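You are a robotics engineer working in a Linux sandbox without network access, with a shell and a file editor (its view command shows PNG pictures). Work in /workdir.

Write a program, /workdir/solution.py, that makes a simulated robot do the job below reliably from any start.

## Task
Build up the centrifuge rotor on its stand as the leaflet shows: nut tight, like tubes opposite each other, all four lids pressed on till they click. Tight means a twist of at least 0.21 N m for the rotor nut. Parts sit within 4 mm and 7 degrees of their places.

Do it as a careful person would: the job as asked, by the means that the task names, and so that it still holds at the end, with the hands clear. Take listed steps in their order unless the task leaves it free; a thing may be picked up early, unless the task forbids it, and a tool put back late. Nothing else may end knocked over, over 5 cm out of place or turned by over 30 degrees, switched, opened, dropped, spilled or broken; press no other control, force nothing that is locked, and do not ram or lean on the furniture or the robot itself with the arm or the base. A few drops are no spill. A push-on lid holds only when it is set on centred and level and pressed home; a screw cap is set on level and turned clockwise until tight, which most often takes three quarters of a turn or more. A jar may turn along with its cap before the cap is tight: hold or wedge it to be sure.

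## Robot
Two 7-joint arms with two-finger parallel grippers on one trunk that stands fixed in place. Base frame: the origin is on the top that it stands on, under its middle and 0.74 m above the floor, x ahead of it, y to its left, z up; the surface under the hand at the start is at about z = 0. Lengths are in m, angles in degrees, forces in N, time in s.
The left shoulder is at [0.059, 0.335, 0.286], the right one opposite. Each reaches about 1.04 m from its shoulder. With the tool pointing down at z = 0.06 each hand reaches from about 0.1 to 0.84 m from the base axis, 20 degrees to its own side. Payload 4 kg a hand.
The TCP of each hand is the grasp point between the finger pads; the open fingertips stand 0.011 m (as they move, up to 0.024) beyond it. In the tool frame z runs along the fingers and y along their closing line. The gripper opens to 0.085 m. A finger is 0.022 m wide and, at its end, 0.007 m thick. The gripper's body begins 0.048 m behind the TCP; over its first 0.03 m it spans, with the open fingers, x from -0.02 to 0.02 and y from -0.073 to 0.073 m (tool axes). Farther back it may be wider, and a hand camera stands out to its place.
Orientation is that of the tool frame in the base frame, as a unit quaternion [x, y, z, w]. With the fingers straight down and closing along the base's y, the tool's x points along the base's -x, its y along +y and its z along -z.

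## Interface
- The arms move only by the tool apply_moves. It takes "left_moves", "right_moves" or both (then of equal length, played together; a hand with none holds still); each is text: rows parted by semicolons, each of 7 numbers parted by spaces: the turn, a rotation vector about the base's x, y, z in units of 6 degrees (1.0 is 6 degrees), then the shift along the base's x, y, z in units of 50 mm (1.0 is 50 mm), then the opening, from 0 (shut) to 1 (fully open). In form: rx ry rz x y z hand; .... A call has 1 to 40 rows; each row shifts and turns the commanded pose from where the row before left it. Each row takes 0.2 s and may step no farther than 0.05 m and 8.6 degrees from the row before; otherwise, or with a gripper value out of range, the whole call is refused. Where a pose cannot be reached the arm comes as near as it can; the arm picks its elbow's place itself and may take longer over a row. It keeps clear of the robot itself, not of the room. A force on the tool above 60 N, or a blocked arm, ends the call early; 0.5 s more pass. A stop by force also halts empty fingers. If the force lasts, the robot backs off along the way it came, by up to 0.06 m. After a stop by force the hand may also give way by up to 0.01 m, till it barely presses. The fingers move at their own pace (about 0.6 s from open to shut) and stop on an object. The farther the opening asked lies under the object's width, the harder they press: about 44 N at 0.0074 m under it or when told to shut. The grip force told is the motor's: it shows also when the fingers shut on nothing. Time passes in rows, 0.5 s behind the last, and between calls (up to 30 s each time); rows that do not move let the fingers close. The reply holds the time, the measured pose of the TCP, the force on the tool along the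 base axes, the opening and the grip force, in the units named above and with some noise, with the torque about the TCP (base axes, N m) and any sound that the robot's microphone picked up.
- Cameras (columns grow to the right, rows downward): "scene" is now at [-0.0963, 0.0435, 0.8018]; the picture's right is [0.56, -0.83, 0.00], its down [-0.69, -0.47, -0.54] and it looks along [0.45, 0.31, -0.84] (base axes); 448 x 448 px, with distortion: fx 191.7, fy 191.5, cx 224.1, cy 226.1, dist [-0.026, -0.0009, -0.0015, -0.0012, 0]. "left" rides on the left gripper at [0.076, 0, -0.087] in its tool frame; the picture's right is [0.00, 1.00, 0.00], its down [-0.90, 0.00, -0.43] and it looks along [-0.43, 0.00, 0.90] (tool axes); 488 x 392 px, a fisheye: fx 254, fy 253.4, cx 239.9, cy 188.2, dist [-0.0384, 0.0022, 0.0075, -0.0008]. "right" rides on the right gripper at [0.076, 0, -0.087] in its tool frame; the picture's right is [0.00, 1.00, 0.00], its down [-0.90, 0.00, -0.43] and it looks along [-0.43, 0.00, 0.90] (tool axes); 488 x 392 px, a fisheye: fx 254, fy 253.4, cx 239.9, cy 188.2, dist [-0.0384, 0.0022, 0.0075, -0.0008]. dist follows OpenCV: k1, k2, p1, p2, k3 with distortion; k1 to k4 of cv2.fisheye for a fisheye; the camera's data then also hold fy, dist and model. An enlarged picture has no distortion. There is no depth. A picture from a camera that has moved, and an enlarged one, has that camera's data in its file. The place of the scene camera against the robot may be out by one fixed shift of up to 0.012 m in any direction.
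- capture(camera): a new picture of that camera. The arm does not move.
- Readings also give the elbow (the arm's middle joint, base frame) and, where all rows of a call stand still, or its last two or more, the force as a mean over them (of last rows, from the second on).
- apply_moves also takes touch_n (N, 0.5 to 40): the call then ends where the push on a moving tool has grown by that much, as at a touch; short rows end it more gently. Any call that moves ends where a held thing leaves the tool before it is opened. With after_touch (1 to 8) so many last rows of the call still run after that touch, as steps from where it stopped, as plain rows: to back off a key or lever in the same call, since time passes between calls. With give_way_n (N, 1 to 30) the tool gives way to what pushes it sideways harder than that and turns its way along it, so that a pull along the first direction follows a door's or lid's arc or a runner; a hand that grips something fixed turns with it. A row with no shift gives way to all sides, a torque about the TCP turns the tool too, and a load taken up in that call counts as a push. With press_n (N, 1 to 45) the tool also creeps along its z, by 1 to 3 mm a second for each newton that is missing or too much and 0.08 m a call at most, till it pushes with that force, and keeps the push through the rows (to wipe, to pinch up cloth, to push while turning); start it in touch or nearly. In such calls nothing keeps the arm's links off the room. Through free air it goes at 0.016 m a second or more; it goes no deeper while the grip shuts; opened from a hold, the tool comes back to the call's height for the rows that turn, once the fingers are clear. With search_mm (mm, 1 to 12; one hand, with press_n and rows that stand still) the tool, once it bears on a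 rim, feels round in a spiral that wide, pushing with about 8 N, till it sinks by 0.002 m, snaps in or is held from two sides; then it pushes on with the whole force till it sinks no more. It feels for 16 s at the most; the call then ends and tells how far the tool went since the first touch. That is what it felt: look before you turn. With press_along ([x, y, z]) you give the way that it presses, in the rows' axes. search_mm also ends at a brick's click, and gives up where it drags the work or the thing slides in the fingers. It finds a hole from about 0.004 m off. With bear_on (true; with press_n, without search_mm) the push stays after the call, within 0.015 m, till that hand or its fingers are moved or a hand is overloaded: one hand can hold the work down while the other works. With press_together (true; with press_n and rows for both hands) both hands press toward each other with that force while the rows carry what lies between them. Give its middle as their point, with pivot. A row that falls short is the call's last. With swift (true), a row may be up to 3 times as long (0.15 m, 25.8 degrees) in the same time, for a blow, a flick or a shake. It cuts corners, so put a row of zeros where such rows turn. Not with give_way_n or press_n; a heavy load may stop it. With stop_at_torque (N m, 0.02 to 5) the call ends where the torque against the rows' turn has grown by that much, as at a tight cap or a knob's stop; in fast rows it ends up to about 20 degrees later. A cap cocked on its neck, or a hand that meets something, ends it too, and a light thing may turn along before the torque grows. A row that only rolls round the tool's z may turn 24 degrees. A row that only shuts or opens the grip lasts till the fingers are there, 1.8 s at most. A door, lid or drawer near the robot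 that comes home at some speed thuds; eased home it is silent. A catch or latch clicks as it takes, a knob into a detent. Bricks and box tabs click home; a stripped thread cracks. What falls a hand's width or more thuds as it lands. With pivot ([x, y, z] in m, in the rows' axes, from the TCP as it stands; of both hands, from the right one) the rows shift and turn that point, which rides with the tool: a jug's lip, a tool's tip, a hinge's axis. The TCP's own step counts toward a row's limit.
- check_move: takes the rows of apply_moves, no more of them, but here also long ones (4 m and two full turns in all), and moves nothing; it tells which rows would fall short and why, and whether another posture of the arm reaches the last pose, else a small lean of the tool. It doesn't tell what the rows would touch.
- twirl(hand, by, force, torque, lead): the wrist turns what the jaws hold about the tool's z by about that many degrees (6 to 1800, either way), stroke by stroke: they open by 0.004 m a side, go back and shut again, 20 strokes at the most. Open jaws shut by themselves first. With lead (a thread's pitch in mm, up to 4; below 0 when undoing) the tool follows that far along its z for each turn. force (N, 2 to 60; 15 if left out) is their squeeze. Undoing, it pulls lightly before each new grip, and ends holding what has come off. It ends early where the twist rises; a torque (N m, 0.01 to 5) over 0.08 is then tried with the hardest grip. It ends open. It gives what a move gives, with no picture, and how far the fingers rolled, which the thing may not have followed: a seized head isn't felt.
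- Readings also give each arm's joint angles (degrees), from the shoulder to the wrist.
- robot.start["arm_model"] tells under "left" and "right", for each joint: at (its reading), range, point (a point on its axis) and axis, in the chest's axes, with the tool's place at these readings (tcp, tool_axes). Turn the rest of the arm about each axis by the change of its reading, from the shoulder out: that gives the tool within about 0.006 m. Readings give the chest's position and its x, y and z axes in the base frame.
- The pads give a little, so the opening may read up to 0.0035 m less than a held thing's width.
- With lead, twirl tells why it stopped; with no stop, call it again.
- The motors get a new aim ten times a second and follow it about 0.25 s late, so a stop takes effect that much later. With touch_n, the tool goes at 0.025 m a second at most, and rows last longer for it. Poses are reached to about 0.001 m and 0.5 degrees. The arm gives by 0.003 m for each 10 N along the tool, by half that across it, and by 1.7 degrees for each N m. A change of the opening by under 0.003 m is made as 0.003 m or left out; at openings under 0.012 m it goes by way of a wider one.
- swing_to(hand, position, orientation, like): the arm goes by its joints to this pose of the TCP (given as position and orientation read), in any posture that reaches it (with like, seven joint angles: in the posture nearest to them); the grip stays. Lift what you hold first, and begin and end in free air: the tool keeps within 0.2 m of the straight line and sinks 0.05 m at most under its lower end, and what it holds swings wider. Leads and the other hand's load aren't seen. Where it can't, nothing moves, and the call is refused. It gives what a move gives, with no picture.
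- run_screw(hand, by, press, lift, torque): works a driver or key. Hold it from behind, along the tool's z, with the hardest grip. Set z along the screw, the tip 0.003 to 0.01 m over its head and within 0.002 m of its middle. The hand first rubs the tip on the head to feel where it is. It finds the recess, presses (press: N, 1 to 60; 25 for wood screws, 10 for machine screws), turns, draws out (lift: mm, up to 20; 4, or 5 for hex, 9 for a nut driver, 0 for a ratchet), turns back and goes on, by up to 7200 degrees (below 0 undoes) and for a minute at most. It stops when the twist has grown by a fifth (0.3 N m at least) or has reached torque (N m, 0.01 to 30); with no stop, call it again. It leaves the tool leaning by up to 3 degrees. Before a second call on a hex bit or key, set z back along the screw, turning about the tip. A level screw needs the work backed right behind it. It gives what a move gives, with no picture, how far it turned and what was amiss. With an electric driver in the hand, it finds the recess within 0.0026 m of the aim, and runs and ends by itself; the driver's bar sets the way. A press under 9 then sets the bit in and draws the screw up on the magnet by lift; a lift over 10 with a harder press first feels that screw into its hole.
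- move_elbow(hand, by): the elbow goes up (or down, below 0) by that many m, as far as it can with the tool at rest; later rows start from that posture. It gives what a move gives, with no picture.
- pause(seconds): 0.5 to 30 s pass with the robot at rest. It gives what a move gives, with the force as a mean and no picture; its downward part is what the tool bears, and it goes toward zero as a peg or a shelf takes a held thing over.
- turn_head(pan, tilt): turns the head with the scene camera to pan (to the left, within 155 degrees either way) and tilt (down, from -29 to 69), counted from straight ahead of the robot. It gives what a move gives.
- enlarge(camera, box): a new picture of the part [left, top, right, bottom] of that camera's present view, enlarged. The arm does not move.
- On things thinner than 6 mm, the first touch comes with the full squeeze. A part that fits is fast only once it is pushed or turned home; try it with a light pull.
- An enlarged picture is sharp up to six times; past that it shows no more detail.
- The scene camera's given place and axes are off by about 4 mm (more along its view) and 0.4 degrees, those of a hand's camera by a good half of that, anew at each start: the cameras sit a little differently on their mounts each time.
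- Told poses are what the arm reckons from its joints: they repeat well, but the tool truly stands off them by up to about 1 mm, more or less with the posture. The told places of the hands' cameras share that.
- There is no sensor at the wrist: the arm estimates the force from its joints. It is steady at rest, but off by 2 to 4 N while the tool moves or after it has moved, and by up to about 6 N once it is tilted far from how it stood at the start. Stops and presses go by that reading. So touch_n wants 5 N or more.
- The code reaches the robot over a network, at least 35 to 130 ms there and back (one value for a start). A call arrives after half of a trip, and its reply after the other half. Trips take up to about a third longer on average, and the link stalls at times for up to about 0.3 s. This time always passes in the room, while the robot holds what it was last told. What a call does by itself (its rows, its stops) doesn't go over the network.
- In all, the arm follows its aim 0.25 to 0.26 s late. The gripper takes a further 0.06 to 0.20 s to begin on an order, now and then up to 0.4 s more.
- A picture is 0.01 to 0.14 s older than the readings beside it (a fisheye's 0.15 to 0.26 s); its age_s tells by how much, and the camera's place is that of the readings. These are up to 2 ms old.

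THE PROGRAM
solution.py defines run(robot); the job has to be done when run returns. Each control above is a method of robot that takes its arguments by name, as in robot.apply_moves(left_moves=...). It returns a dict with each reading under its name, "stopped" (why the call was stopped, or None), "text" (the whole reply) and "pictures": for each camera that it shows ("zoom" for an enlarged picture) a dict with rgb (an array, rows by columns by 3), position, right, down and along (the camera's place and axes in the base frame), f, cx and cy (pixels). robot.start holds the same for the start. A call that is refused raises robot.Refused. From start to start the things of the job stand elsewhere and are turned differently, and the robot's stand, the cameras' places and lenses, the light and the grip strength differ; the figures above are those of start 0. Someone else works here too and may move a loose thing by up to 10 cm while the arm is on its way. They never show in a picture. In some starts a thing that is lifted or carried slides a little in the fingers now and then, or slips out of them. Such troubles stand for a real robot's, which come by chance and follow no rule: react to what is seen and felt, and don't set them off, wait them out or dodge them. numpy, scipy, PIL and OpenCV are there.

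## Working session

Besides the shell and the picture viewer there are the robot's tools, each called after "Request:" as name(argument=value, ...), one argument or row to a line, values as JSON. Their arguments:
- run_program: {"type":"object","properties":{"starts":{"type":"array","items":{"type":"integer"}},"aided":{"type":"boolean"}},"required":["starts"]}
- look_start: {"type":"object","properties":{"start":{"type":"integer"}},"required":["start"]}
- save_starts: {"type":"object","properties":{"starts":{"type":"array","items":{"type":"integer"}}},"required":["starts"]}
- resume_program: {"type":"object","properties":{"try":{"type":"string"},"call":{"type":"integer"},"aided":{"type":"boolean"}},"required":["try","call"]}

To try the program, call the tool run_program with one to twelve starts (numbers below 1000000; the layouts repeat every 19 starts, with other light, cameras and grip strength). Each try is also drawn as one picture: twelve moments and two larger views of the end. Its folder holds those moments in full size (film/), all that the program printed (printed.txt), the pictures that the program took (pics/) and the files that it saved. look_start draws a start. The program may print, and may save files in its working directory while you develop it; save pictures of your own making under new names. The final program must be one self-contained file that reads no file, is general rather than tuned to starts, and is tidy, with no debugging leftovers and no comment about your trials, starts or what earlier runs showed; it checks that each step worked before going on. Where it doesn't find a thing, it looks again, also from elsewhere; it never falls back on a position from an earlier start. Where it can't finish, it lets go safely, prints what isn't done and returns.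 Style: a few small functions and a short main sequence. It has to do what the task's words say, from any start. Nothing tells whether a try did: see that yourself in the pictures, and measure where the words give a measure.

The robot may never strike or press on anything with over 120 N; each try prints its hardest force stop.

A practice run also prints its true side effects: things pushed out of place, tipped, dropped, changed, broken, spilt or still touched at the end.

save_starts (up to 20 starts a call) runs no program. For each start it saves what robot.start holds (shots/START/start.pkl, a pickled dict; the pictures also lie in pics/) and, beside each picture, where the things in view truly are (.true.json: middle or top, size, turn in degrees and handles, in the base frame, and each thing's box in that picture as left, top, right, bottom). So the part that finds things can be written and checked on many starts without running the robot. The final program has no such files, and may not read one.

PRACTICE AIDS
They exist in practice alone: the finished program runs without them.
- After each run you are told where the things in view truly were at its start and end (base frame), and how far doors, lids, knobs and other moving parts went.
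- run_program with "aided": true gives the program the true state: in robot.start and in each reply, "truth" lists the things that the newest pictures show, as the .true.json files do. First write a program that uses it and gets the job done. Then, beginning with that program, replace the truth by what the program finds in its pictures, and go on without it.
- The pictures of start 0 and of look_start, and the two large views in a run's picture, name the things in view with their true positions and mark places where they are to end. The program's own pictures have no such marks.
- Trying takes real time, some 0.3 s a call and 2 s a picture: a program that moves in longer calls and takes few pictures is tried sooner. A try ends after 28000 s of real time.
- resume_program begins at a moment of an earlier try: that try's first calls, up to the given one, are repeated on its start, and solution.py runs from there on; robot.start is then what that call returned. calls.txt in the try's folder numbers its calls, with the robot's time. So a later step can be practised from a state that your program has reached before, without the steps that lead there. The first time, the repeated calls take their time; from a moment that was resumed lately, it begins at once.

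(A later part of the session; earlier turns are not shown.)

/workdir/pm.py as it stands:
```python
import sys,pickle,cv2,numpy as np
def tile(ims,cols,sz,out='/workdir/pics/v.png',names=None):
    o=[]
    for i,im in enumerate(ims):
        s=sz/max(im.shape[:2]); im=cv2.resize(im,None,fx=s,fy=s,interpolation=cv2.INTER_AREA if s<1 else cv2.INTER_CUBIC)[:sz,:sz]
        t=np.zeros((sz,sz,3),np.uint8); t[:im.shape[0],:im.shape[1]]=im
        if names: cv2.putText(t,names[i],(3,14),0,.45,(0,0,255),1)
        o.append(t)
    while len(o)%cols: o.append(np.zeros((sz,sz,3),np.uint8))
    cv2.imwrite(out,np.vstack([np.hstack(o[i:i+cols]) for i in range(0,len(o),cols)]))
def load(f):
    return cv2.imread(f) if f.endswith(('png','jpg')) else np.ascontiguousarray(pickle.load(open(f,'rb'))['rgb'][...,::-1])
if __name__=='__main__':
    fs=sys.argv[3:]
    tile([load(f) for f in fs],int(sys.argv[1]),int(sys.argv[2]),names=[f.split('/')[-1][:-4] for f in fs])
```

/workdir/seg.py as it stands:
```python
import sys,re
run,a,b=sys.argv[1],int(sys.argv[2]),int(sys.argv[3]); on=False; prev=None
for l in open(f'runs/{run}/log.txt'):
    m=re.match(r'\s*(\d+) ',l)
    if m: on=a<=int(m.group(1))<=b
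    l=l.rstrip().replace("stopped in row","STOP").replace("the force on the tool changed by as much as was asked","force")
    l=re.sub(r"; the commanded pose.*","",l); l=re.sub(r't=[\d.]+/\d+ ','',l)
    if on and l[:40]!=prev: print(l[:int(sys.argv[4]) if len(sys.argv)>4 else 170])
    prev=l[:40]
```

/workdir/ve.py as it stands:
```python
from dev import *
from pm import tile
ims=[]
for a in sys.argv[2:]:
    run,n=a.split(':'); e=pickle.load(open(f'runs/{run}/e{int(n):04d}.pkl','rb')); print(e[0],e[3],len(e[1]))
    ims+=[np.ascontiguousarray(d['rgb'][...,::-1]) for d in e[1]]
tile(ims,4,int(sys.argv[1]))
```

Request:
run_program(
  starts=[76,82,77],
  aided=true,
)

```text
start 76: the program ran to its end; ended at 3225 s after 1300 calls; force stops 0; side effects: none; picture: runs/034_start76/film.png
truly, at the start (base frame, m): rotor stand middle [0.587, 0.311, 0.056], turned -178.0 degrees; rotor yoke middle [0.838, 0.263, 0.017], turned -175.0 degrees; rotor bucket middle [0.416, 0.378, 0.04], turned 17.0 degrees; wide tube adapter middle [0.562, 0.469, 0.044], turned -102.0 degrees; wide harvest tube middle [0.429, 0.217, 0.063], turned 180.0 degrees; rotor bucket middle [0.476, 0.496, 0.04], turned 157.0 degrees; narrow tube adapter middle [0.99, 0.448, 0.044], turned 66.0 degrees; narrow harvest tube middle [0.429, 0.273, 0.063], turned 180.0 degrees; rotor bucket middle [0.226, 0.517, 0.04], turned 97.0 degrees; wide tube adapter middle [0.748, 0.439, 0.044], turned -115.0 degrees; wide harvest tube middle [0.266, 0.324, 0.058], turned -169.0 degrees; rotor bucket middle [0.272, 0.175, 0.04], turned -150.0 degrees; narrow tube adapter middle [0.713, 0.568, 0.044], turned -13.0 degrees; narrow harvest tube middle [0.365, 0.273, 0.063],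 turned 180.0 degrees; rotor nut middle [0.337, 0.562, 0.009], turned -123.0 degrees; bucket lid middle [0.581, 0.548, 0.03], turned 4.0 degrees
truly, at the end (base frame, m): rotor stand middle [0.587, 0.311, 0.056], turned -178.0 degrees; rotor yoke middle [0.587, 0.31, 0.078], turned -180.0 degrees; rotor bucket middle [0.509, 0.312, 0.053], turned -180.0 degrees; wide tube adapter middle [0.589, 0.233, 0.061], turned -139.0 degrees; wide harvest tube middle [0.59, 0.233, 0.079], turned -170.0 degrees; rotor bucket middle [0.588, 0.388, 0.054], turned 90.0 degrees; narrow tube adapter middle [0.664, 0.312, 0.061], turned 132.0 degrees; narrow harvest tube middle [0.663, 0.312, 0.079], turned -116.0 degrees; rotor bucket middle [0.664, 0.312, 0.053], turned 0.0 degrees; wide tube adapter middle [0.588, 0.389, 0.061], turned -85.0 degrees; wide harvest tube middle [0.587, 0.39, 0.079], turned 146.0 degrees; rotor bucket middle [0.589, 0.232, 0.053], turned -90.0 degrees; narrow tube adapter middle [0.51, 0.311, 0.061], turned -35.0 degrees; narrow harvest tube middle [0.509, 0.311, 0.079], turned 84.0 degrees; rotor nut middle [0.587, 0.311, 0.104], turned 162.0 degrees; bucket lid middle [0.509, 0.312, 0.116], turned -16.0 degrees
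53 DROP yoke 0.12
55 Looking again: forced drop
179 Looking again: the bucket has slipped out
227 Looking again: the hand fell short (stopped in row 2 (left hand): the force on the tool changed by as much as was asked; the commanded pose now lies on the row's line, as far along as the tool got)
320 DROP bucket 0.09
322 Looking again: forced drop
415 DROP bucket 0.16
417 Looking again: forced drop
657 Looking again: swing_to was refused: it found no way there; nothing moved
738 DROP narrow tube 0.58
740 Looking again: forced drop
803 Looking again: the narrow tube is not in its seat
874 Looking again: swing_to was refused: it found no way there; nothing moved
1185 DROP lid 0.58
1187 Looking again: forced drop
1225 Looking again: no lid can be taken
1262 Looking again: no lid can be taken
1299 Looking again: no lid can be taken
1299 Looking again: enough surveys
1299 Looking again: enough surveys
1299 Looking again: enough surveys
1299 Looking again: enough surveys
1299 Looking again: enough surveys
1299 Looking again: enough surveys
1299 FAILED lid
1300 fitted 17

start 82: the program ran to its end; ended at 2736 s after 1229 calls; force stops 0; side effects: none; picture: runs/034_start82/film.png
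truly, at the start (base frame, m): rotor stand middle [0.455, -0.124, 0.056], turned 0.0 degrees; rotor yoke middle [0.226, -0.064, 0.017], turned 85.0 degrees; rotor bucket middle [0.529, -0.285, 0.04], turned 89.0 degrees; wide tube adapter middle [0.519, -0.374, 0.044], turned -177.0 degrees; wide harvest tube middle [0.672, -0.138, 0.058], turned 64.0 degrees; rotor bucket middle [0.68, -0.237, 0.04], turned 14.0 degrees; narrow tube adapter middle [0.322, -0.28, 0.044], turned 79.0 degrees; narrow harvest tube middle [0.63, -0.052, 0.063], turned 0.0 degrees; rotor bucket middle [0.631, -0.332, 0.04], turned 98.0 degrees; wide tube adapter middle [0.432, -0.324, 0.044], turned 179.0 degrees; wide harvest tube middle [0.767, -0.019, 0.058], turned -49.0 degrees; rotor bucket middle [0.859, -0.076, 0.04], turned 20.0 degrees; narrow tube adapter middle [0.158, -0.274, 0.044], turned 5.0 degrees; narrow harvest tube middle [0.694, -0.053, 0.063], turned 0.0 degrees; rotor nut middle [0.28, -0.218, 0.009], turned 169.0 degrees; bucket lid middle [0.872, -0.184, 0.03], turned 151.0 degrees
truly, at the end (base frame, m): rotor stand middle [0.455, -0.124, 0.056], turned 0.0 degrees; rotor yoke middle [0.454, -0.124, 0.078], turned 30.0 degrees; rotor bucket middle [0.522, -0.084, 0.053], turned 30.0 degrees; wide tube adapter middle [0.521, -0.084, 0.061], turned -139.0 degrees; wide harvest tube middle [0.387, -0.163, 0.079], turned 56.0 degrees; rotor bucket middle [0.495, -0.191, 0.053], turned 120.0 degrees; narrow tube adapter middle [0.495, -0.191, 0.061], turned 119.0 degrees; narrow harvest tube middle [0.495, -0.19, 0.079], turned -8.0 degrees; rotor bucket middle [0.415, -0.057, 0.053], turned 120.0 degrees; wide tube adapter middle [0.387, -0.163, 0.061],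 turned -83.0 degrees; wide harvest tube middle [0.521, -0.084, 0.079], turned -59.0 degrees; rotor bucket middle [0.388, -0.164, 0.053], turned -150.0 degrees; narrow tube adapter middle [0.415, -0.057, 0.061], turned -75.0 degrees; narrow harvest tube middle [0.415, -0.058, 0.079], turned 21.0 degrees; rotor nut middle [0.455, -0.124, 0.104], turned -107.0 degrees; bucket lid middle [0.495, -0.191, 0.116], turned 126.0 degrees
51 Looking again: the yoke is not between the fingers
99 DROP yoke 0.13
101 Looking again: forced drop
311 DROP bucket 0.16
313 Looking again: forced drop
470 Looking again: the hand fell short (None)
534 DROP wide adapter 0.21
536 Looking again: forced drop
733 Looking again: no wide adapter can be taken
870 DROP wide tube 0.1
872 Looking again: forced drop
1011 DROP lid 0.67
1013 Looking again: forced drop
1191 Looking again: swing_to was refused: it found no way there; nothing moved
1229 fitted 18

start 77: the program ran to its end; ended at 3520 s after 1375 calls; force stops 0; side effects: none; picture: runs/034_start77/film.png
truly, at the start (base frame, m): rotor stand middle [0.541, 0.267, 0.056], turned 180.0 degrees; rotor yoke middle [0.782, 0.223, 0.017], turned -177.0 degrees; rotor bucket middle [0.371, 0.425, 0.04], turned -101.0 degrees; wide tube adapter middle [0.668, 0.524, 0.044], turned -85.0 degrees; wide harvest tube middle [0.242, 0.299, 0.058], turned 29.0 degrees; rotor bucket middle [0.365, 0.312, 0.04], turned -14.0 degrees; narrow tube adapter middle [0.851, 0.507, 0.044], turned 174.0 degrees; narrow harvest tube middle [0.386, 0.228, 0.063], turned 178.0 degrees; rotor bucket middle [0.582, 0.51, 0.04], turned -82.0 degrees; wide tube adapter middle [0.774, 0.468, 0.044], turned 33.0 degrees; wide harvest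 tube middle [0.184, 0.274, 0.058], turned -79.0 degrees; rotor bucket middle [0.141, 0.196, 0.04], turned 84.0 degrees; narrow tube adapter middle [0.725, 0.384, 0.044], turned -57.0 degrees; narrow harvest tube middle [0.322, 0.23, 0.063], turned 178.0 degrees; rotor nut middle [0.5, 0.441, 0.009], turned 166.0 degrees; bucket lid middle [0.16, 0.447, 0.03], turned 11.0 degrees
truly, at the end (base frame, m): rotor stand middle [0.541, 0.267, 0.056], turned 180.0 degrees; rotor yoke middle [0.54, 0.267, 0.078], turned 150.0 degrees; rotor bucket middle [0.474, 0.307, 0.053], turned 150.0 degrees; wide tube adapter middle [0.5, 0.2, 0.061], turned -50.0 degrees; wide harvest tube middle [0.577, 0.336, 0.079], turned 149.0 degrees; rotor bucket middle [0.501, 0.2, 0.053], turned -119.0 degrees; narrow tube adapter middle [0.607, 0.229, 0.061], turned 117.0 degrees; narrow harvest tube middle [0.607, 0.229, 0.079], turned -172.0 degrees; rotor bucket middle [0.608, 0.229, 0.053], turned -30.0 degrees; wide tube adapter middle [0.578, 0.336, 0.061], turned 43.0 degrees; wide harvest tube middle [0.499, 0.2, 0.079], turned 11.0 degrees; rotor bucket middle [0.579, 0.336, 0.053], turned -120.0 degrees; narrow tube adapter middle [0.474, 0.306, 0.061], turned -12.0 degrees; narrow harvest tube middle [0.474, 0.306, 0.079], turned -162.0 degrees; rotor nut middle [0.541, 0.267, 0.104], turned 118.0 degrees; bucket lid middle [0.579, 0.336, 0.115], turned 101.0 degrees
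77 Looking again: the nut is not between the fingers
233 DROP bucket 0.15
235 Looking again: forced drop
312 DROP bucket 0.14
314 Looking again: forced drop
394 DROP narrow adapter 0.18
396 Looking again: forced drop
514 DROP wide adapter 0.1
516 Looking again: forced drop
936 DROP lid 0.49
938 Looking again: forced drop
1204 Looking again: no lid can be taken
1289 Looking again: no lid can be taken
1374 Looking again: no lid can be taken
1374 Looking again: enough surveys
1374 Looking again: enough surveys
1374 Looking again: enough surveys
1374 Looking again: enough surveys
1374 Looking again: enough surveys
1374 Looking again: enough surveys
1374 FAILED lid
1375 fitted 17
```

```bash
cd /workdir && cat brief.sh && bash brief.sh 034_start76 1183 1262 | cut -c1-200 | head -70
```

```text
python seg.py $1 $2 $3 ${4:-170} | grep "EXAM\|->\|PLAN\|PRINT\|left the\|leant\|REFUS\|^DROP"
DROP lid 0.576 [588.2 342.8 169.5]
PRINT DROP lid 0.58
PRINT Looking again: forced drop
EXAMINE [636.4 311.1 0.0] ['lid']
  -> ('lid', '[621.8 351.6 104.8]', 'tilt', 90, 'yaw', 48, 0.48) 67
PLAN push lid [621.8 351.6 104.8] yaw 48
  -> pushed False
PLAN none [('lid', '[621.8 351.6 104.8]', 90)]
PLAN push lid [621.8 351.6 104.8] yaw 48
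  -> pushed False
PRINT Looking again: no lid can be taken
EXAMINE [621.8 351.6 0.0] ['lid']
  -> ('lid', '[621.7 351.3 104.6]', 'tilt', 91, 'yaw', 48, 0.46) 72
PLAN push lid [621.7 351.3 104.6] yaw 48
  -> pushed False
PLAN none [('lid', '[621.7 351.3 104.6]', 91)]
PLAN push lid [621.7 351.3 104.6] yaw 48
  -> pushed False
PRINT Looking again: no lid can be taken
```

View /workdir/runs/034_start76/film.png

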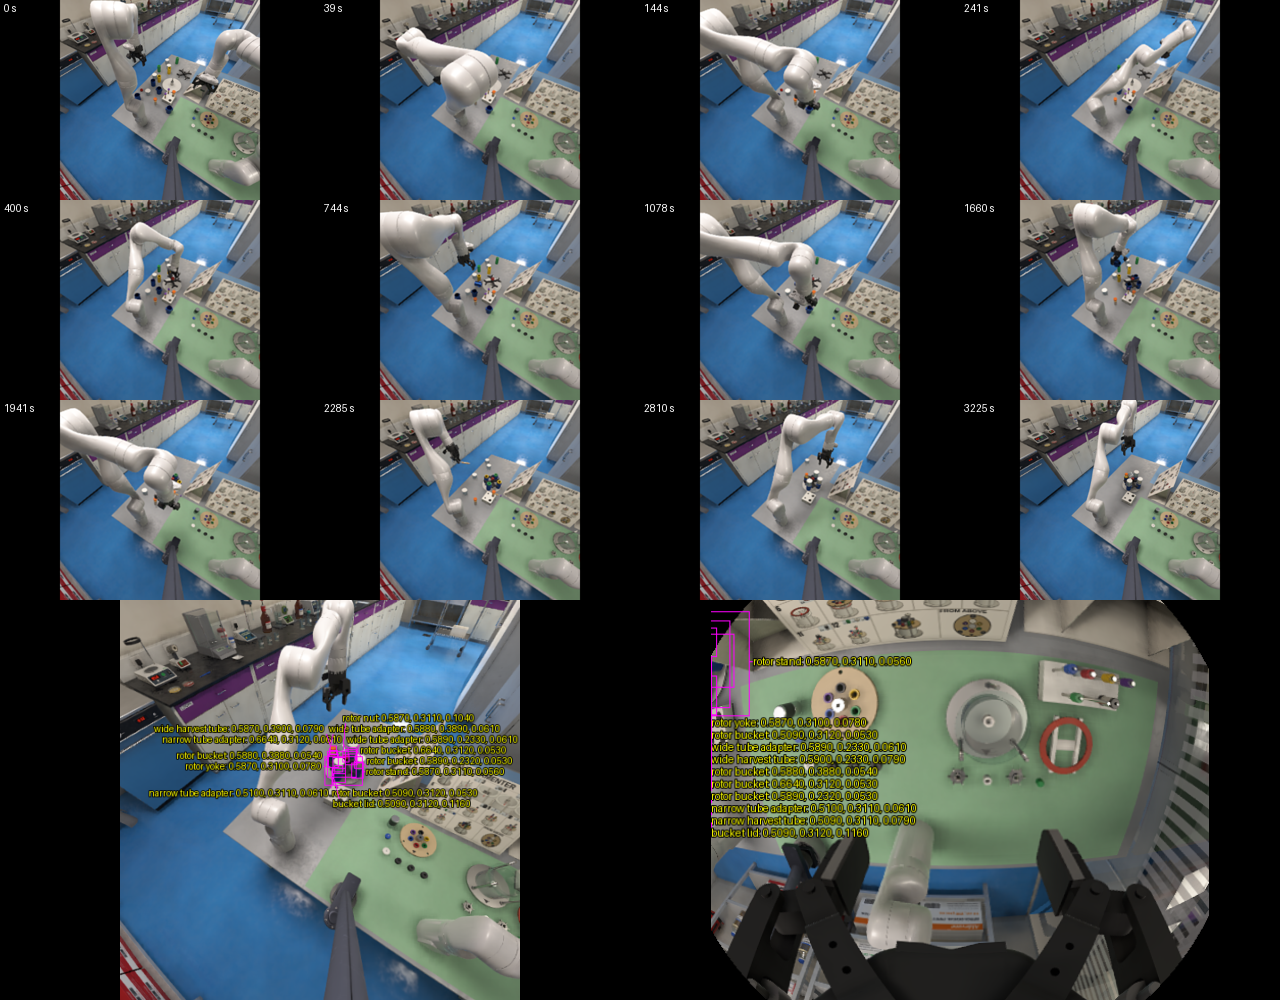

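```bash
cd /workdir && ls runs/034_start76/e*.pkl runs/034_start77/e*.pkl | tr '\n' ' '; bash brief.sh 034_start77 934 1290 | cut -c1-200 | head -60
```

```text
runs/034_start76/e0096.pkl runs/034_start76/e0217.pkl runs/034_start76/e0266.pkl runs/034_start76/e0278.pkl runs/034_start76/e0360.pkl runs/034_start76/e0372.pkl runs/034_start76/e0455.pkl runs/034_start76/e0467.pkl runs/034_start76/e0479.pkl runs/034_start76/e0491.pkl runs/034_start76/e0503.pkl runs/034_start76/e0777.pkl runs/034_start76/e0847.pkl runs/034_start76/e0859.pkl runs/034_start76/e0923.pkl runs/034_start76/e0935.pkl runs/034_start76/e1225.pkl runs/034_start76/e1262.pkl runs/034_start76/e1299.pkl runs/034_start77/e0116.pkl runs/034_start77/e0273.pkl runs/034_start77/e0352.pkl runs/034_start77/e0434.pkl runs/034_start77/e0453.pkl runs/034_start77/e0554.pkl runs/034_start77/e0557.pkl runs/034_start77/e0560.pkl runs/034_start77/e0563.pkl runs/034_start77/e0566.pkl runs/034_start77/e0569.pkl runs/034_start77/e0572.pkl runs/034_start77/e0575.pkl runs/034_start77/e0578.pkl runs/034_start77/e0614.pkl runs/034_start77/e0626.pkl runs/034_start77/e0976.pkl runs/034_start77/e0988.pkl runs/034_start77/e1000.pkl runs/034_start77/e1012.pkl runs/034_start77/e1024.pkl runs/034_start77/e1036.pkl runs/034_start77/e1048.pkl runs/034_start77/e1060.pkl runs/034_start77/e1072.pkl runs/034_start77/e1108.pkl runs/034_start77/e1120.pkl runs/034_start77/e1132.pkl runs/034_start77/e1144.pkl runs/034_start77/e1156.pkl runs/034_start77/e1168.pkl runs/034_start77/e1180.pkl runs/034_start77/e1241.pkl runs/034_start77/e1326.pkl DROP lid 0.485 [461.7 167.4 169.5]
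PRINT DROP lid 0.49
PRINT Looking again: forced drop
EXAMINE [590.2 267.8 0.0] ['lid']
  -> None 73
EXAMINE [540.2 317.8 0.0] ['lid']
  -> None 64
EXAMINE [490.2 267.8 0.0] ['lid']
  -> None 61
EXAMINE [540.2 217.8 0.0] ['lid']
  -> None 65
EXAMINE [610.0 11.5 0.0] ['lid']
  -> None 43
EXAMINE [497.5 -168.5 0.0] ['lid']
  -> None 38
EXAMINE [445.0 -136.0 0.0] ['lid']
  -> None 38
EXAMINE [467.5 6.5 0.0] ['lid']
  -> None 37
EXAMINE [585.0 -43.5 0.0] ['lid']
  -> None 38
EXAMINE [742.5 21.5 0.0] ['lid']
  -> None 52
EXAMINE [542.5 -208.5 0.0] ['lid']
  -> None 42
EXAMINE [630.0 -123.5 0.0] ['lid']
  -> None 38
EXAMINE [500.0 -108.5 0.0] ['lid']
  -> None 40
EXAMINE [475.0 -53.5 0.0] ['lid']
  -> None 38
EXAMINE [560.0 -116.0 0.0] ['lid']
  -> None 38
EXAMINE [385.0 -296.0 0.0] ['lid']
  -> None 38
PLAN none []
PRINT Looking again: no lid can be taken
EXAMINE [465.0 54.0 0.0] ['lid']
  -> None 48
PLAN none []
PRINT Looking again: no lid can be taken
```

```bash
cd /workdir && python ve.py 320 034_start76:1225 034_start77:1012 034_start77:1000 && cat runs/034_start77/printed.txt | tail -12 | cut -c1-400; ls runs/034_start77/film
```

```text
[0.63638869 0.31112284 0.        ] ['lid'] 4
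[0.54016988 0.21782805 0.        ] ['lid'] 4
[0.49016988 0.26782805 0.        ] ['lid'] 4
938 Looking again: forced drop
1204 Looking again: no lid can be taken
1289 Looking again: no lid can be taken
1374 Looking again: no lid can be taken
1374 Looking again: enough surveys
1374 Looking again: enough surveys
1374 Looking again: enough surveys
1374 Looking again: enough surveys
1374 Looking again: enough surveys
1374 Looking again: enough surveys
1374 FAILED lid
1375 fitted 17
00_0s.png
01_70s.png
02_156s.png
03_242s.png
04_506s.png
05_799s.png
06_1265s.png
07_1666s.png
08_2054s.png
09_2409s.png
10_3000s.png
11_3520s.png
```

View /workdir/pics/v.png

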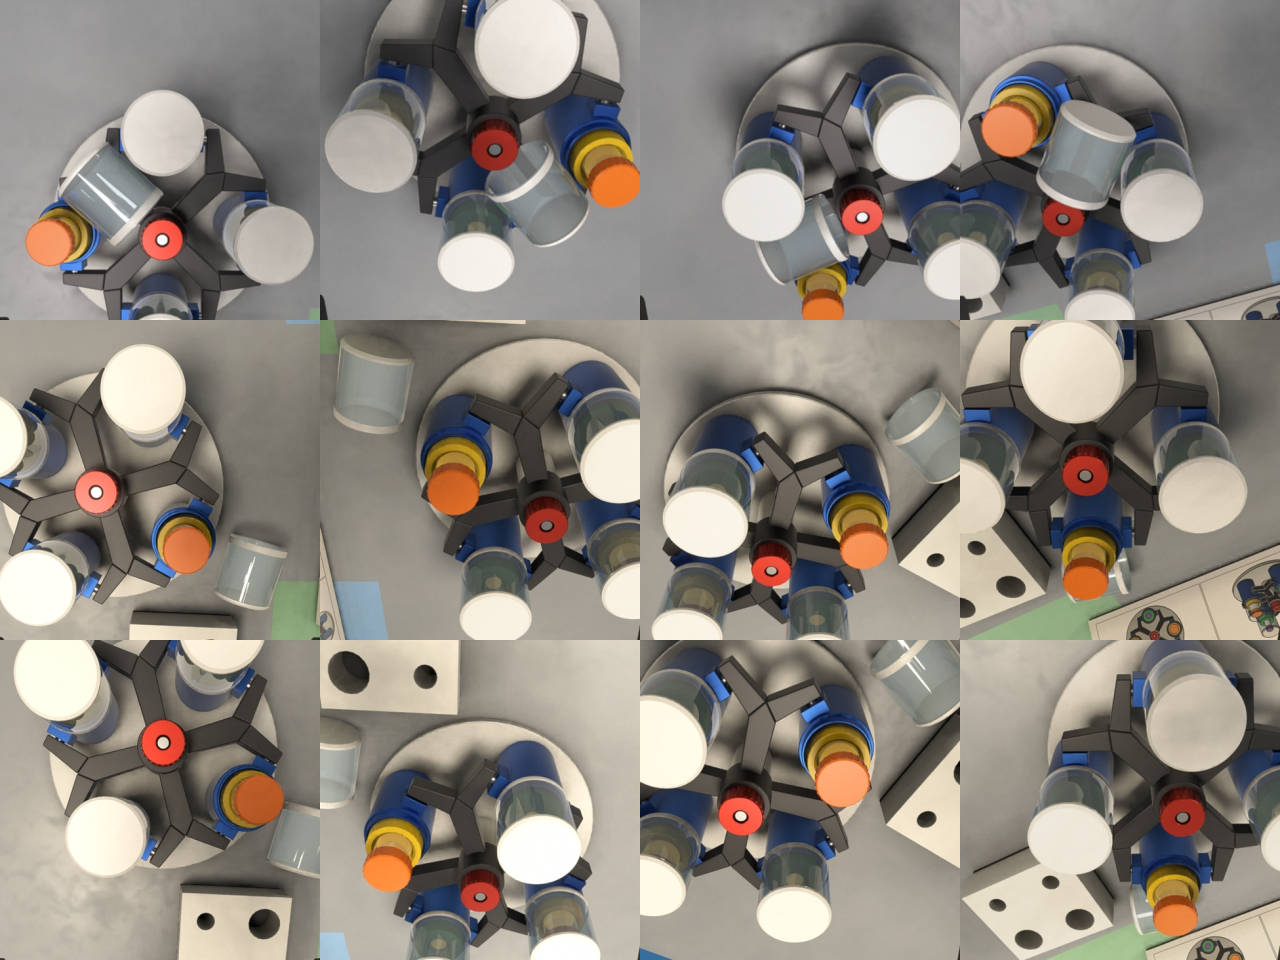

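```bash
cd /workdir && cat src/d_find.py && cat dev_log.py
```

```text
# ---------------------------------------------------------------- finding parts

CELL = 0.0025


def top_grey(rgb):
    """The colour that the pale top has in a picture."""
    pixels = rgb[::4, ::4].reshape(-1, 3).astype(float)
    pixels, grey = pixels[(pixels.min(1) > 60) & (pixels.max(1) < 250)], np.ones(3)
    for tolerance in (0.35, 0.2, 0.1):
        tint = np.ptp(pixels / grey, axis=1) / (pixels / grey).max(1)
        grey = np.median(pixels[tint <= max(tolerance, np.percentile(tint, 10))], 0)
    return grey.astype(np.float32)


def likeness(image, colour):
    """How well each pixel of an image, scaled by the top's grey, fits a hue in degrees, "white" or "dark"."""
    hue, tint, light = cv2.split(cv2.cvtColor(image, cv2.COLOR_RGB2HSV))
    if colour in ("white", "dark"):
        shade = np.interp(light, *(([0.8, 1.15], [0, 1]) if colour == "white" else ([0.6, 0.85], [1, 0])))
        return shade * np.interp(tint, [0.2, 0.35], [1, 0])
    return np.interp(abs(wrap(hue - colour)), [9, 18], [1, 0]) * np.interp(tint, [0.1, 0.28], [0, 1])


def plan_grid(middle, reach):
    steps = np.arange(-reach, reach, CELL)
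    return np.stack([*np.meshgrid(middle[0] + steps, middle[1] + steps), np.zeros((len(steps),) * 2)], -1)


def stencil(points, weights, size):
    image = np.zeros((2 * size + 1, 2 * size + 1), np.float32)
    cells = np.round(points[:, :2] / CELL).astype(int) + size
    np.add.at(image, (cells[:, 1], cells[:, 0]), weights / len(points))
    return image


def rim_scores(picture, image, kind, grid, yaws):
    """For each yaw and each place of the grid, how well the kind's rim and colour show there."""
    points, tangents = kind.rim
    pixels = picture.project(grid + UP * points[0, 2])
    plan = sample(image, pixels)
    gx, gy = (cv2.Sobel(cv2.GaussianBlur(plan, (0, 0), 0.7), -1, *order, scale=1 / 8) for order in ((1, 0), (0, 1)))
    energy = (gx**2 + gy**2).sum(-1) + 0.04**2
    slant = ((gy**2 - gx**2).sum(-1) / energy, -2 * (gx * gy).sum(-1) / energy)
    colour = likeness(plan, kind.colour).astype(np.float32)
    size = int(flat(points).max() / CELL) + 2
    for axes in turn("z", yaws):
        spots, along = points @ axes.T, tangents @ axes.T
        weights = along[:, 0] ** 2 - along[:, 1] ** 2, 2 * along[:, 0] * along[:, 1]
        edge = sum(cv2.filter2D(field, -1, stencil(spots, w, size)) for field, w in zip(slant, weights))
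        inward = 0.004 * np.cross(UP, along)
        near, deep = (cv2.filter2D(colour, -1, stencil(spots + depth * inward, 1, size)) for depth in (1, 2))
        yield cv2.GaussianBlur(np.maximum(edge, 0) ** 2 * np.minimum(near, deep), (0, 0), 0.6)


def detect(pictures, kinds, middle, reach):
    """Upright parts within reach of the middle, the clearest of each kind first."""
    grid = plan_grid(middle, reach + 0.12)
    within = abs(grid - middle)[..., :2].max(-1) <= reach
    images, found = [picture.rgb / top_grey(picture.rgb) for picture in pictures], []
    for kind in kinds:
        yaws = np.arange(0.0, 90, 4.5) if kind.fold == 4 else np.zeros(1)
        best = second = 0
        for picture, image in zip(pictures, images):
            scores = np.array(list(rim_scores(picture, image, kind, grid, yaws))) * within
            best, second = np.maximum(best, scores), np.maximum(second, np.minimum(best, scores))
        scores = best if len(pictures) == 1 else (best + 2 * second) / 3
        for _ in range(kind.count + 2):
            peak = np.unravel_index(scores.argmax(), scores.shape)
            found.append(Part(kind, pose(grid[peak[1:]], turn("z", yaws[peak[0]])), scores[peak]))
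            scores[:, flat(grid - grid[peak[1:]]) < kind.radius + 0.01] = 0
    return found


def changes(pictures, earlier, known, grid):
    """Places where something shows that is no known part and was not in the earlier pictures, the clearest first."""
    plans, spots = [], []
    for now, then in zip(pictures, earlier):
        new, old = (cv2.GaussianBlur(np.log(p.rgb.astype(np.float32) + 20), (0, 0), 0.8) for p in (now, then))
        new -= np.median(new - old)
        beyond = np.maximum(new - cv2.dilate(old, None, iterations=3), cv2.erode(old, None, iterations=3) - new)
        contrast = cv2.morphologyEx(new, cv2.MORPH_GRADIENT, None, iterations=2)
        fresh = np.clip(np.minimum(beyond.max(-1) / 0.06, contrast.max(-1) / 0.1) - 0.8, 0, 1)
        for part in known:
            pixels = now.project(place(part.frame, part.kind.hull(0.006)))
            cv2.fillConvexPoly(fresh, cv2.convexHull(pixels.astype(np.int32)), 0)
        plans.append(cv2.GaussianBlur(sample(fresh, now.project(grid + 0.02 * UP)), (0, 0), 10))
    scores = np.sort(plans, 0)[-3:-1].mean(0)
    while scores.max() > 0.04 and len(spots) < 12:
        spots.append(grid[np.unravel_index(scores.argmax(), scores.shape)])
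        scores[flat(grid - spots[-1]) < 0.06] = 0
    return spots


def pixel_size(picture, point):
    return np.linalg.norm(point - picture.eye) / picture.data["f"]


def search(pictures, kind, frame, pivot, slack):
    """The best of ever finer grids of poses round frame, up to slack along and about the pivot's axes."""
    local = np.linalg.inv(pivot) @ frame
    points = place(local, kind.edges(frame, pictures[0].eye)[0])
    lever = np.r_[1, 1, 1, np.radians([np.linalg.norm(np.cross(axis, points), axis=1).mean() for axis in np.eye(3)])]
    finest = 1.5 * min(pixel_size(picture, frame[:3, 3]) for picture in pictures)
    best, span = np.zeros(6), slack * lever
    while span.max() > finest:
        step = next(s for s in finest * 1.15 ** np.arange(60) if np.prod(2 * np.round(span / s) + 1) < 3000)
        ranges = [np.arange(-n, n + 1) * step for n in np.round(span / step)]
        tries = best + np.stack(np.meshgrid(*ranges), -1).reshape(-1, 6) / lever
        frames, scores = pivot @ nudge(tries) @ local, 0
        for picture in pictures:
            points, tangents = picture.edges(kind, pivot @ nudge(best) @ local)
            every = len(points) * len(tries) // 500000 + 1
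            gradients = picture.gradients(max(1.0, 0.6 * step / pixel_size(picture, frame[:3, 3])))
            scores = scores + picture.strength(gradients, frames, (points[::every], tangents[::every])).mean(1)
        best = tries[scores.argmax()]
        span = np.minimum(span, min(2.5 * step, 0.7 * span.max())) * (step > finest)
    return best


def fit(pictures, kind, frame, slack, pivot=None):
    """The part whose edges fit the pictures best, up to slack (mm, degrees) from frame in the pivot's axes."""
    pivot = frame if pivot is None else pivot
    local, slack = np.linalg.inv(pivot) @ frame, np.array(slack) / [1000, 1000, 1000, 1, 1, 1]
    gradients = [picture.gradients(1.2) for picture in pictures]

    def placed(share):
        return pivot @ nudge(share * slack) @ local

    def errors(share, matches):
        return np.concatenate([2 * share] + [misfit(p, placed(share), m) * m[3] for p, m in zip(pictures, matches)])

    def refined(offset):
        share = offset / np.maximum(slack, 1e-9) * (slack > 0)
        edges = [picture.edges(kind, placed(share)) for picture in pictures]
        for reach in (3, 2, 1.5):
            matches = [edge_matches(p, g, placed(share), e, reach) for p, g, e in zip(pictures, gradients, edges)]
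            share = least_squares(errors, share, loss="cauchy", f_scale=0.5, xtol=1e-3, args=[matches]).x
        return Part(kind, placed(share), np.mean([match[3].mean() for match in matches]))

    found = search(pictures, kind, frame, pivot, slack)
    sight = np.r_[unit(place(frame, kind.height * UP[None])[0] - pictures[0].eye) @ pivot[:3, :3], 0, 0, 0]
    depths = np.arange(-0.006, 0.007, 0.003) if slack[2] else [0]
    part = max(map(refined, [0 * found] + [found + depth * sight for depth in depths]), key=lambda part: part.score)
    return turned_to_lugs(pictures, part) if kind is BUCKET and slack[5] and part.upright else part


def turned_to_lugs(pictures, bucket):
    """The bucket turned to where its lugs show clearly, if they do."""
    frames, scores = bucket.frame @ pose(np.zeros(3), turn("z", np.arange(-90.0, 90, 0.5))), 0
    for picture in pictures:
        shown = np.array([~bucket.hides(points, picture.eye) for points in place(frames, LUGS[0])])
        scores = scores + (picture.strength(picture.gradients(1.2), frames, LUGS) * shown).sum(1) / (shown.sum(1) + 5)
    return Part(BUCKET, frames[scores.argmax()], bucket.score) if scores.max() > 0.25 * len(pictures) else bucket


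def fit_fallen(pictures, kind, frame, slack):
    """Like fit, with the slack along the top and upward, and for tilting and turning about the part's middle."""
    toward = bearing(frame[:3, 2] + 1e-6 * frame[:3, 0])
    return fit(pictures, kind, frame, slack, pose(Part(kind, frame).middle, turn("z", toward)))


def has_colour(picture, grey, part):
    ring = place(part.frame, circle(0.4 * part.kind.width, part.kind.height - 0.005)[0])
    colours = sample(picture.rgb / grey, picture.project(ring)[None])
    if part.kind.colour == "white":
        colours *= 1.2 / (colours.max(-1, keepdims=True) + 0.01)
    return likeness(colours, part.kind.colour).mean() > 0.4


def ways_to_rest(picture, kind, spot):
    """Standing, upside down, leaning or lying near the spot: how each fits a picture from above."""
    slack = 10 + 350 * max(kind.height, kind.radius)
    for tilt in (0.0, 180.0):
        yield fit_fallen([picture], kind, kind.resting(spot, tilt, 0.0), [slack, slack, 0, 0, 0, 45 * bool(kind.fold)])
    tilts, spins = ((12.0, 26.0, 40.0), (0.0, 45.0)) if kind is YOKE else ((30.0, 60.0, 90.0), (0.0,))
    for tilt, yaw, spin in product(tilts, np.arange(0.0, 360, 45), spins):
        frame = kind.resting(spot, tilt, yaw) @ pose(np.zeros(3), turn("z", spin))
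        yield fit_fallen([picture], kind, frame, [slack, slack, 0, 0, 0, 24])


def hollowness(pictures, part):
    """How much the end that should be open looks so, from -1 to 1; a lid's tells only when it faces the camera."""
    kind = part.kind
    end, least = (0.0, 0.5) if kind is LID else (kind.height, 0.1)
    disc = place(part.frame, joined(circle(share * kind.width, end, 24) for share in np.linspace(0.05, 0.42, 6))[0])
    facing = [p for p in pictures if unit(p.eye - disc[0]) @ unit(part.at(end) - part.middle) > least]
    spreads = [np.log(sample(cv2.blur(p.rgb, (3, 3)), p.project(disc)[None]).sum(-1) + 30.0).std() for p in facing]
    return min(np.mean(spreads) / 0.09 - 1, 1) if spreads and len(kind.inside) else 0


def right_way_round(pictures, part):
    ways = [fit_fallen(pictures, part.kind, part.frame @ end, [2, 2, 2, 0, 2, 2]) for end in part.kind.ends]
    return max(ways, key=lambda way: way.score + 0.2 * hollowness(pictures, way))


import pickle, time, os
LOG = open('log.txt', 'w'); N = [0]; T0 = time.time()
def log(*a): LOG.write(' '.join(map(str, a)) + '\n'); LOG.flush()
def f1(v, s=1): return '[' + ' '.join(f'{x*s:.1f}' for x in np.ravel(v)) + ']'
_call, _fit, _stock, _plan, _cal = Arm.call, fit, take_stock, plan_pick, calibrate
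LAST = {}; QUIET = [False]
def call(self, control, **kw):
    N[0] += 1
    try: r = _call(self, control, **kw)
    except Trouble as e: log(N[0], 'REFUSED', e); raise
    LAST['arm'] = self
    if control not in ('capture', 'enlarge', 'pause'):
        extra = [l for l in r['text'].split('\n') if l and not l.startswith(('t:', 'left', 'right', 'chest', 'head'))]
        o = {k: v for k, v in kw.items() if k in ('touch_n', 'by', 'press_n', 'search_mm')}
        log(N[0], control[:5], o or '', f"t={r['t']}/{time.time()-T0:.0f} p={f1(self.read('position'),1e3)} F={f1(self.read('wrist_force'))} w={self.read('width')*1e3:.1f}", ('q=' + str(self.read('joint angles').round().astype(int).tolist())) if control == 'swing_to' else '', extra or '')
    elif control != 'pause':
        p = r['pictures'].get('zoom' if control == 'enlarge' else self.side)
        p['n'] = N[0]; p['tool'] = self.tool; p['corr'] = self.correction; p['truth'] = r.get('truth')
        if control == 'capture': pickle.dump(p, open(f'w{N[0]:04d}.pkl', 'wb'))
    return r
Arm.call = call
def fit(pictures, kind, frame, slack, pivot=None):
    r = _fit(pictures, kind, frame, slack, pivot); p = pictures[-1]; n = p.data.get('n', 0)
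    if QUIET[0]: return r
    pv = frame if pivot is None else pivot
    e = np.linalg.inv(pv) @ r.frame @ np.linalg.inv(frame) @ pv
    tr = [t for t in p.data.get('truth') or [] if kind.name.split()[-1] in t['name'].split()[-1] and np.linalg.norm(np.subtract(t['centre'], r.at(kind.height / 2))) < .03]
    ts = f" truth-fit {f1(np.subtract(tr[0]['centre'], r.at(kind.height / 2)), 1e3)} tilt {tr[0]['tilt']}" if tr else ''
    log(f"   {n} fit {kind.name} {'2v ' if len(pictures) > 1 else 'held ' if pivot is not None else ''}score {r.score:.2f} foot {f1(r.foot,1e3)} d={f1(e[:3,3],1e3)}{f1(Rotation.from_matrix(e[:3,:3]).as_rotvec(degrees=True))}{ts}")
    d = dict(p.data, kind=kind.name, frame=frame, slack=slack, pivot=pivot, result=r.frame, score=r.score)
    d['rgb'] = cv2.imencode('.jpg', p.rgb, [1, 97])[1]
    if len(pictures) > 1: d['other'] = dict(pictures[0].data, rgb=cv2.imencode('.jpg', pictures[0].rgb, [1, 97])[1])
    if not os.path.exists(f'f{n:04d}.pkl'): pickle.dump(d, open(f'f{n:04d}.pkl', 'wb'))
    return r
def take_stock(bench, pictures):
    _stock(bench, pictures)
    log('STOCK', [(p.kind.name, f1(p.foot[:2], 1e3), round(float(p.score), 2)) for p in [bench.stand] + bench.loose if p], 'missing', [k.name for k in bench.missing()])
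def plan_pick(bench, parts, grips):
    r = _plan(bench, parts, grips)
    if not r: log('PLAN none', [(p.kind.name, f1(p.middle, 1e3), round(lean(p.frame))) for p in parts]); return r
    g = r[1][-1]
    log(f'PLAN {r[0].kind.name} {"direct" if len(grips[0]) < 690 else "move"} h={(np.linalg.inv(r[0].frame) @ g)[2,3]*1e3:.0f} at {f1(r[0].middle,1e3)} tilt {lean(r[0].frame):.0f} yaw {bearing(g[:3,0]):.0f} pitch {np.degrees(np.arcsin(g[2,0])):.0f} roll {np.degrees(np.arcsin(g[2,1])):.0f}')
    return r
_ex, _cu, PICS = examine, close_up, []
def close_up(*a):
    PICS.append(_cu(*a)); del PICS[:-4]; return PICS[-1]
def examine(bench, spot):
    log('EXAMINE', f1(spot, 1e3), [k.name for k in bench.missing()]); PICS.clear(); QUIET[0] = True; t = time.time()
    try: r = _ex(bench, spot)
    finally: QUIET[0] = False
    pickle.dump((spot, [p.data for p in PICS], bench.arm.wide.data, [k.name for k in bench.missing()], [(p.kind.name, p.frame) for p in bench.obstacles()]), open(f'e{N[0]:04d}.pkl', 'wb'))
    log('  ->', r and (r.kind.name, f1(r.middle, 1e3), 'tilt', round(lean(r.frame)), 'yaw', round(bearing(r.frame[:3, 2])), round(float(r.score), 2)), round(time.time() - t))
    return r
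def calibrate(arm, part):
    r = _cal(arm, part); c = arm.correction
    log('CAL', r, f1(c[:3, 3], 1e3), np.round(Rotation.from_matrix(c[:3, :3]).as_rotvec(degrees=True), 2))
    return r

def print(*a):
    import builtins; builtins.print(N[0], *a); log('PRINT', *a)
```

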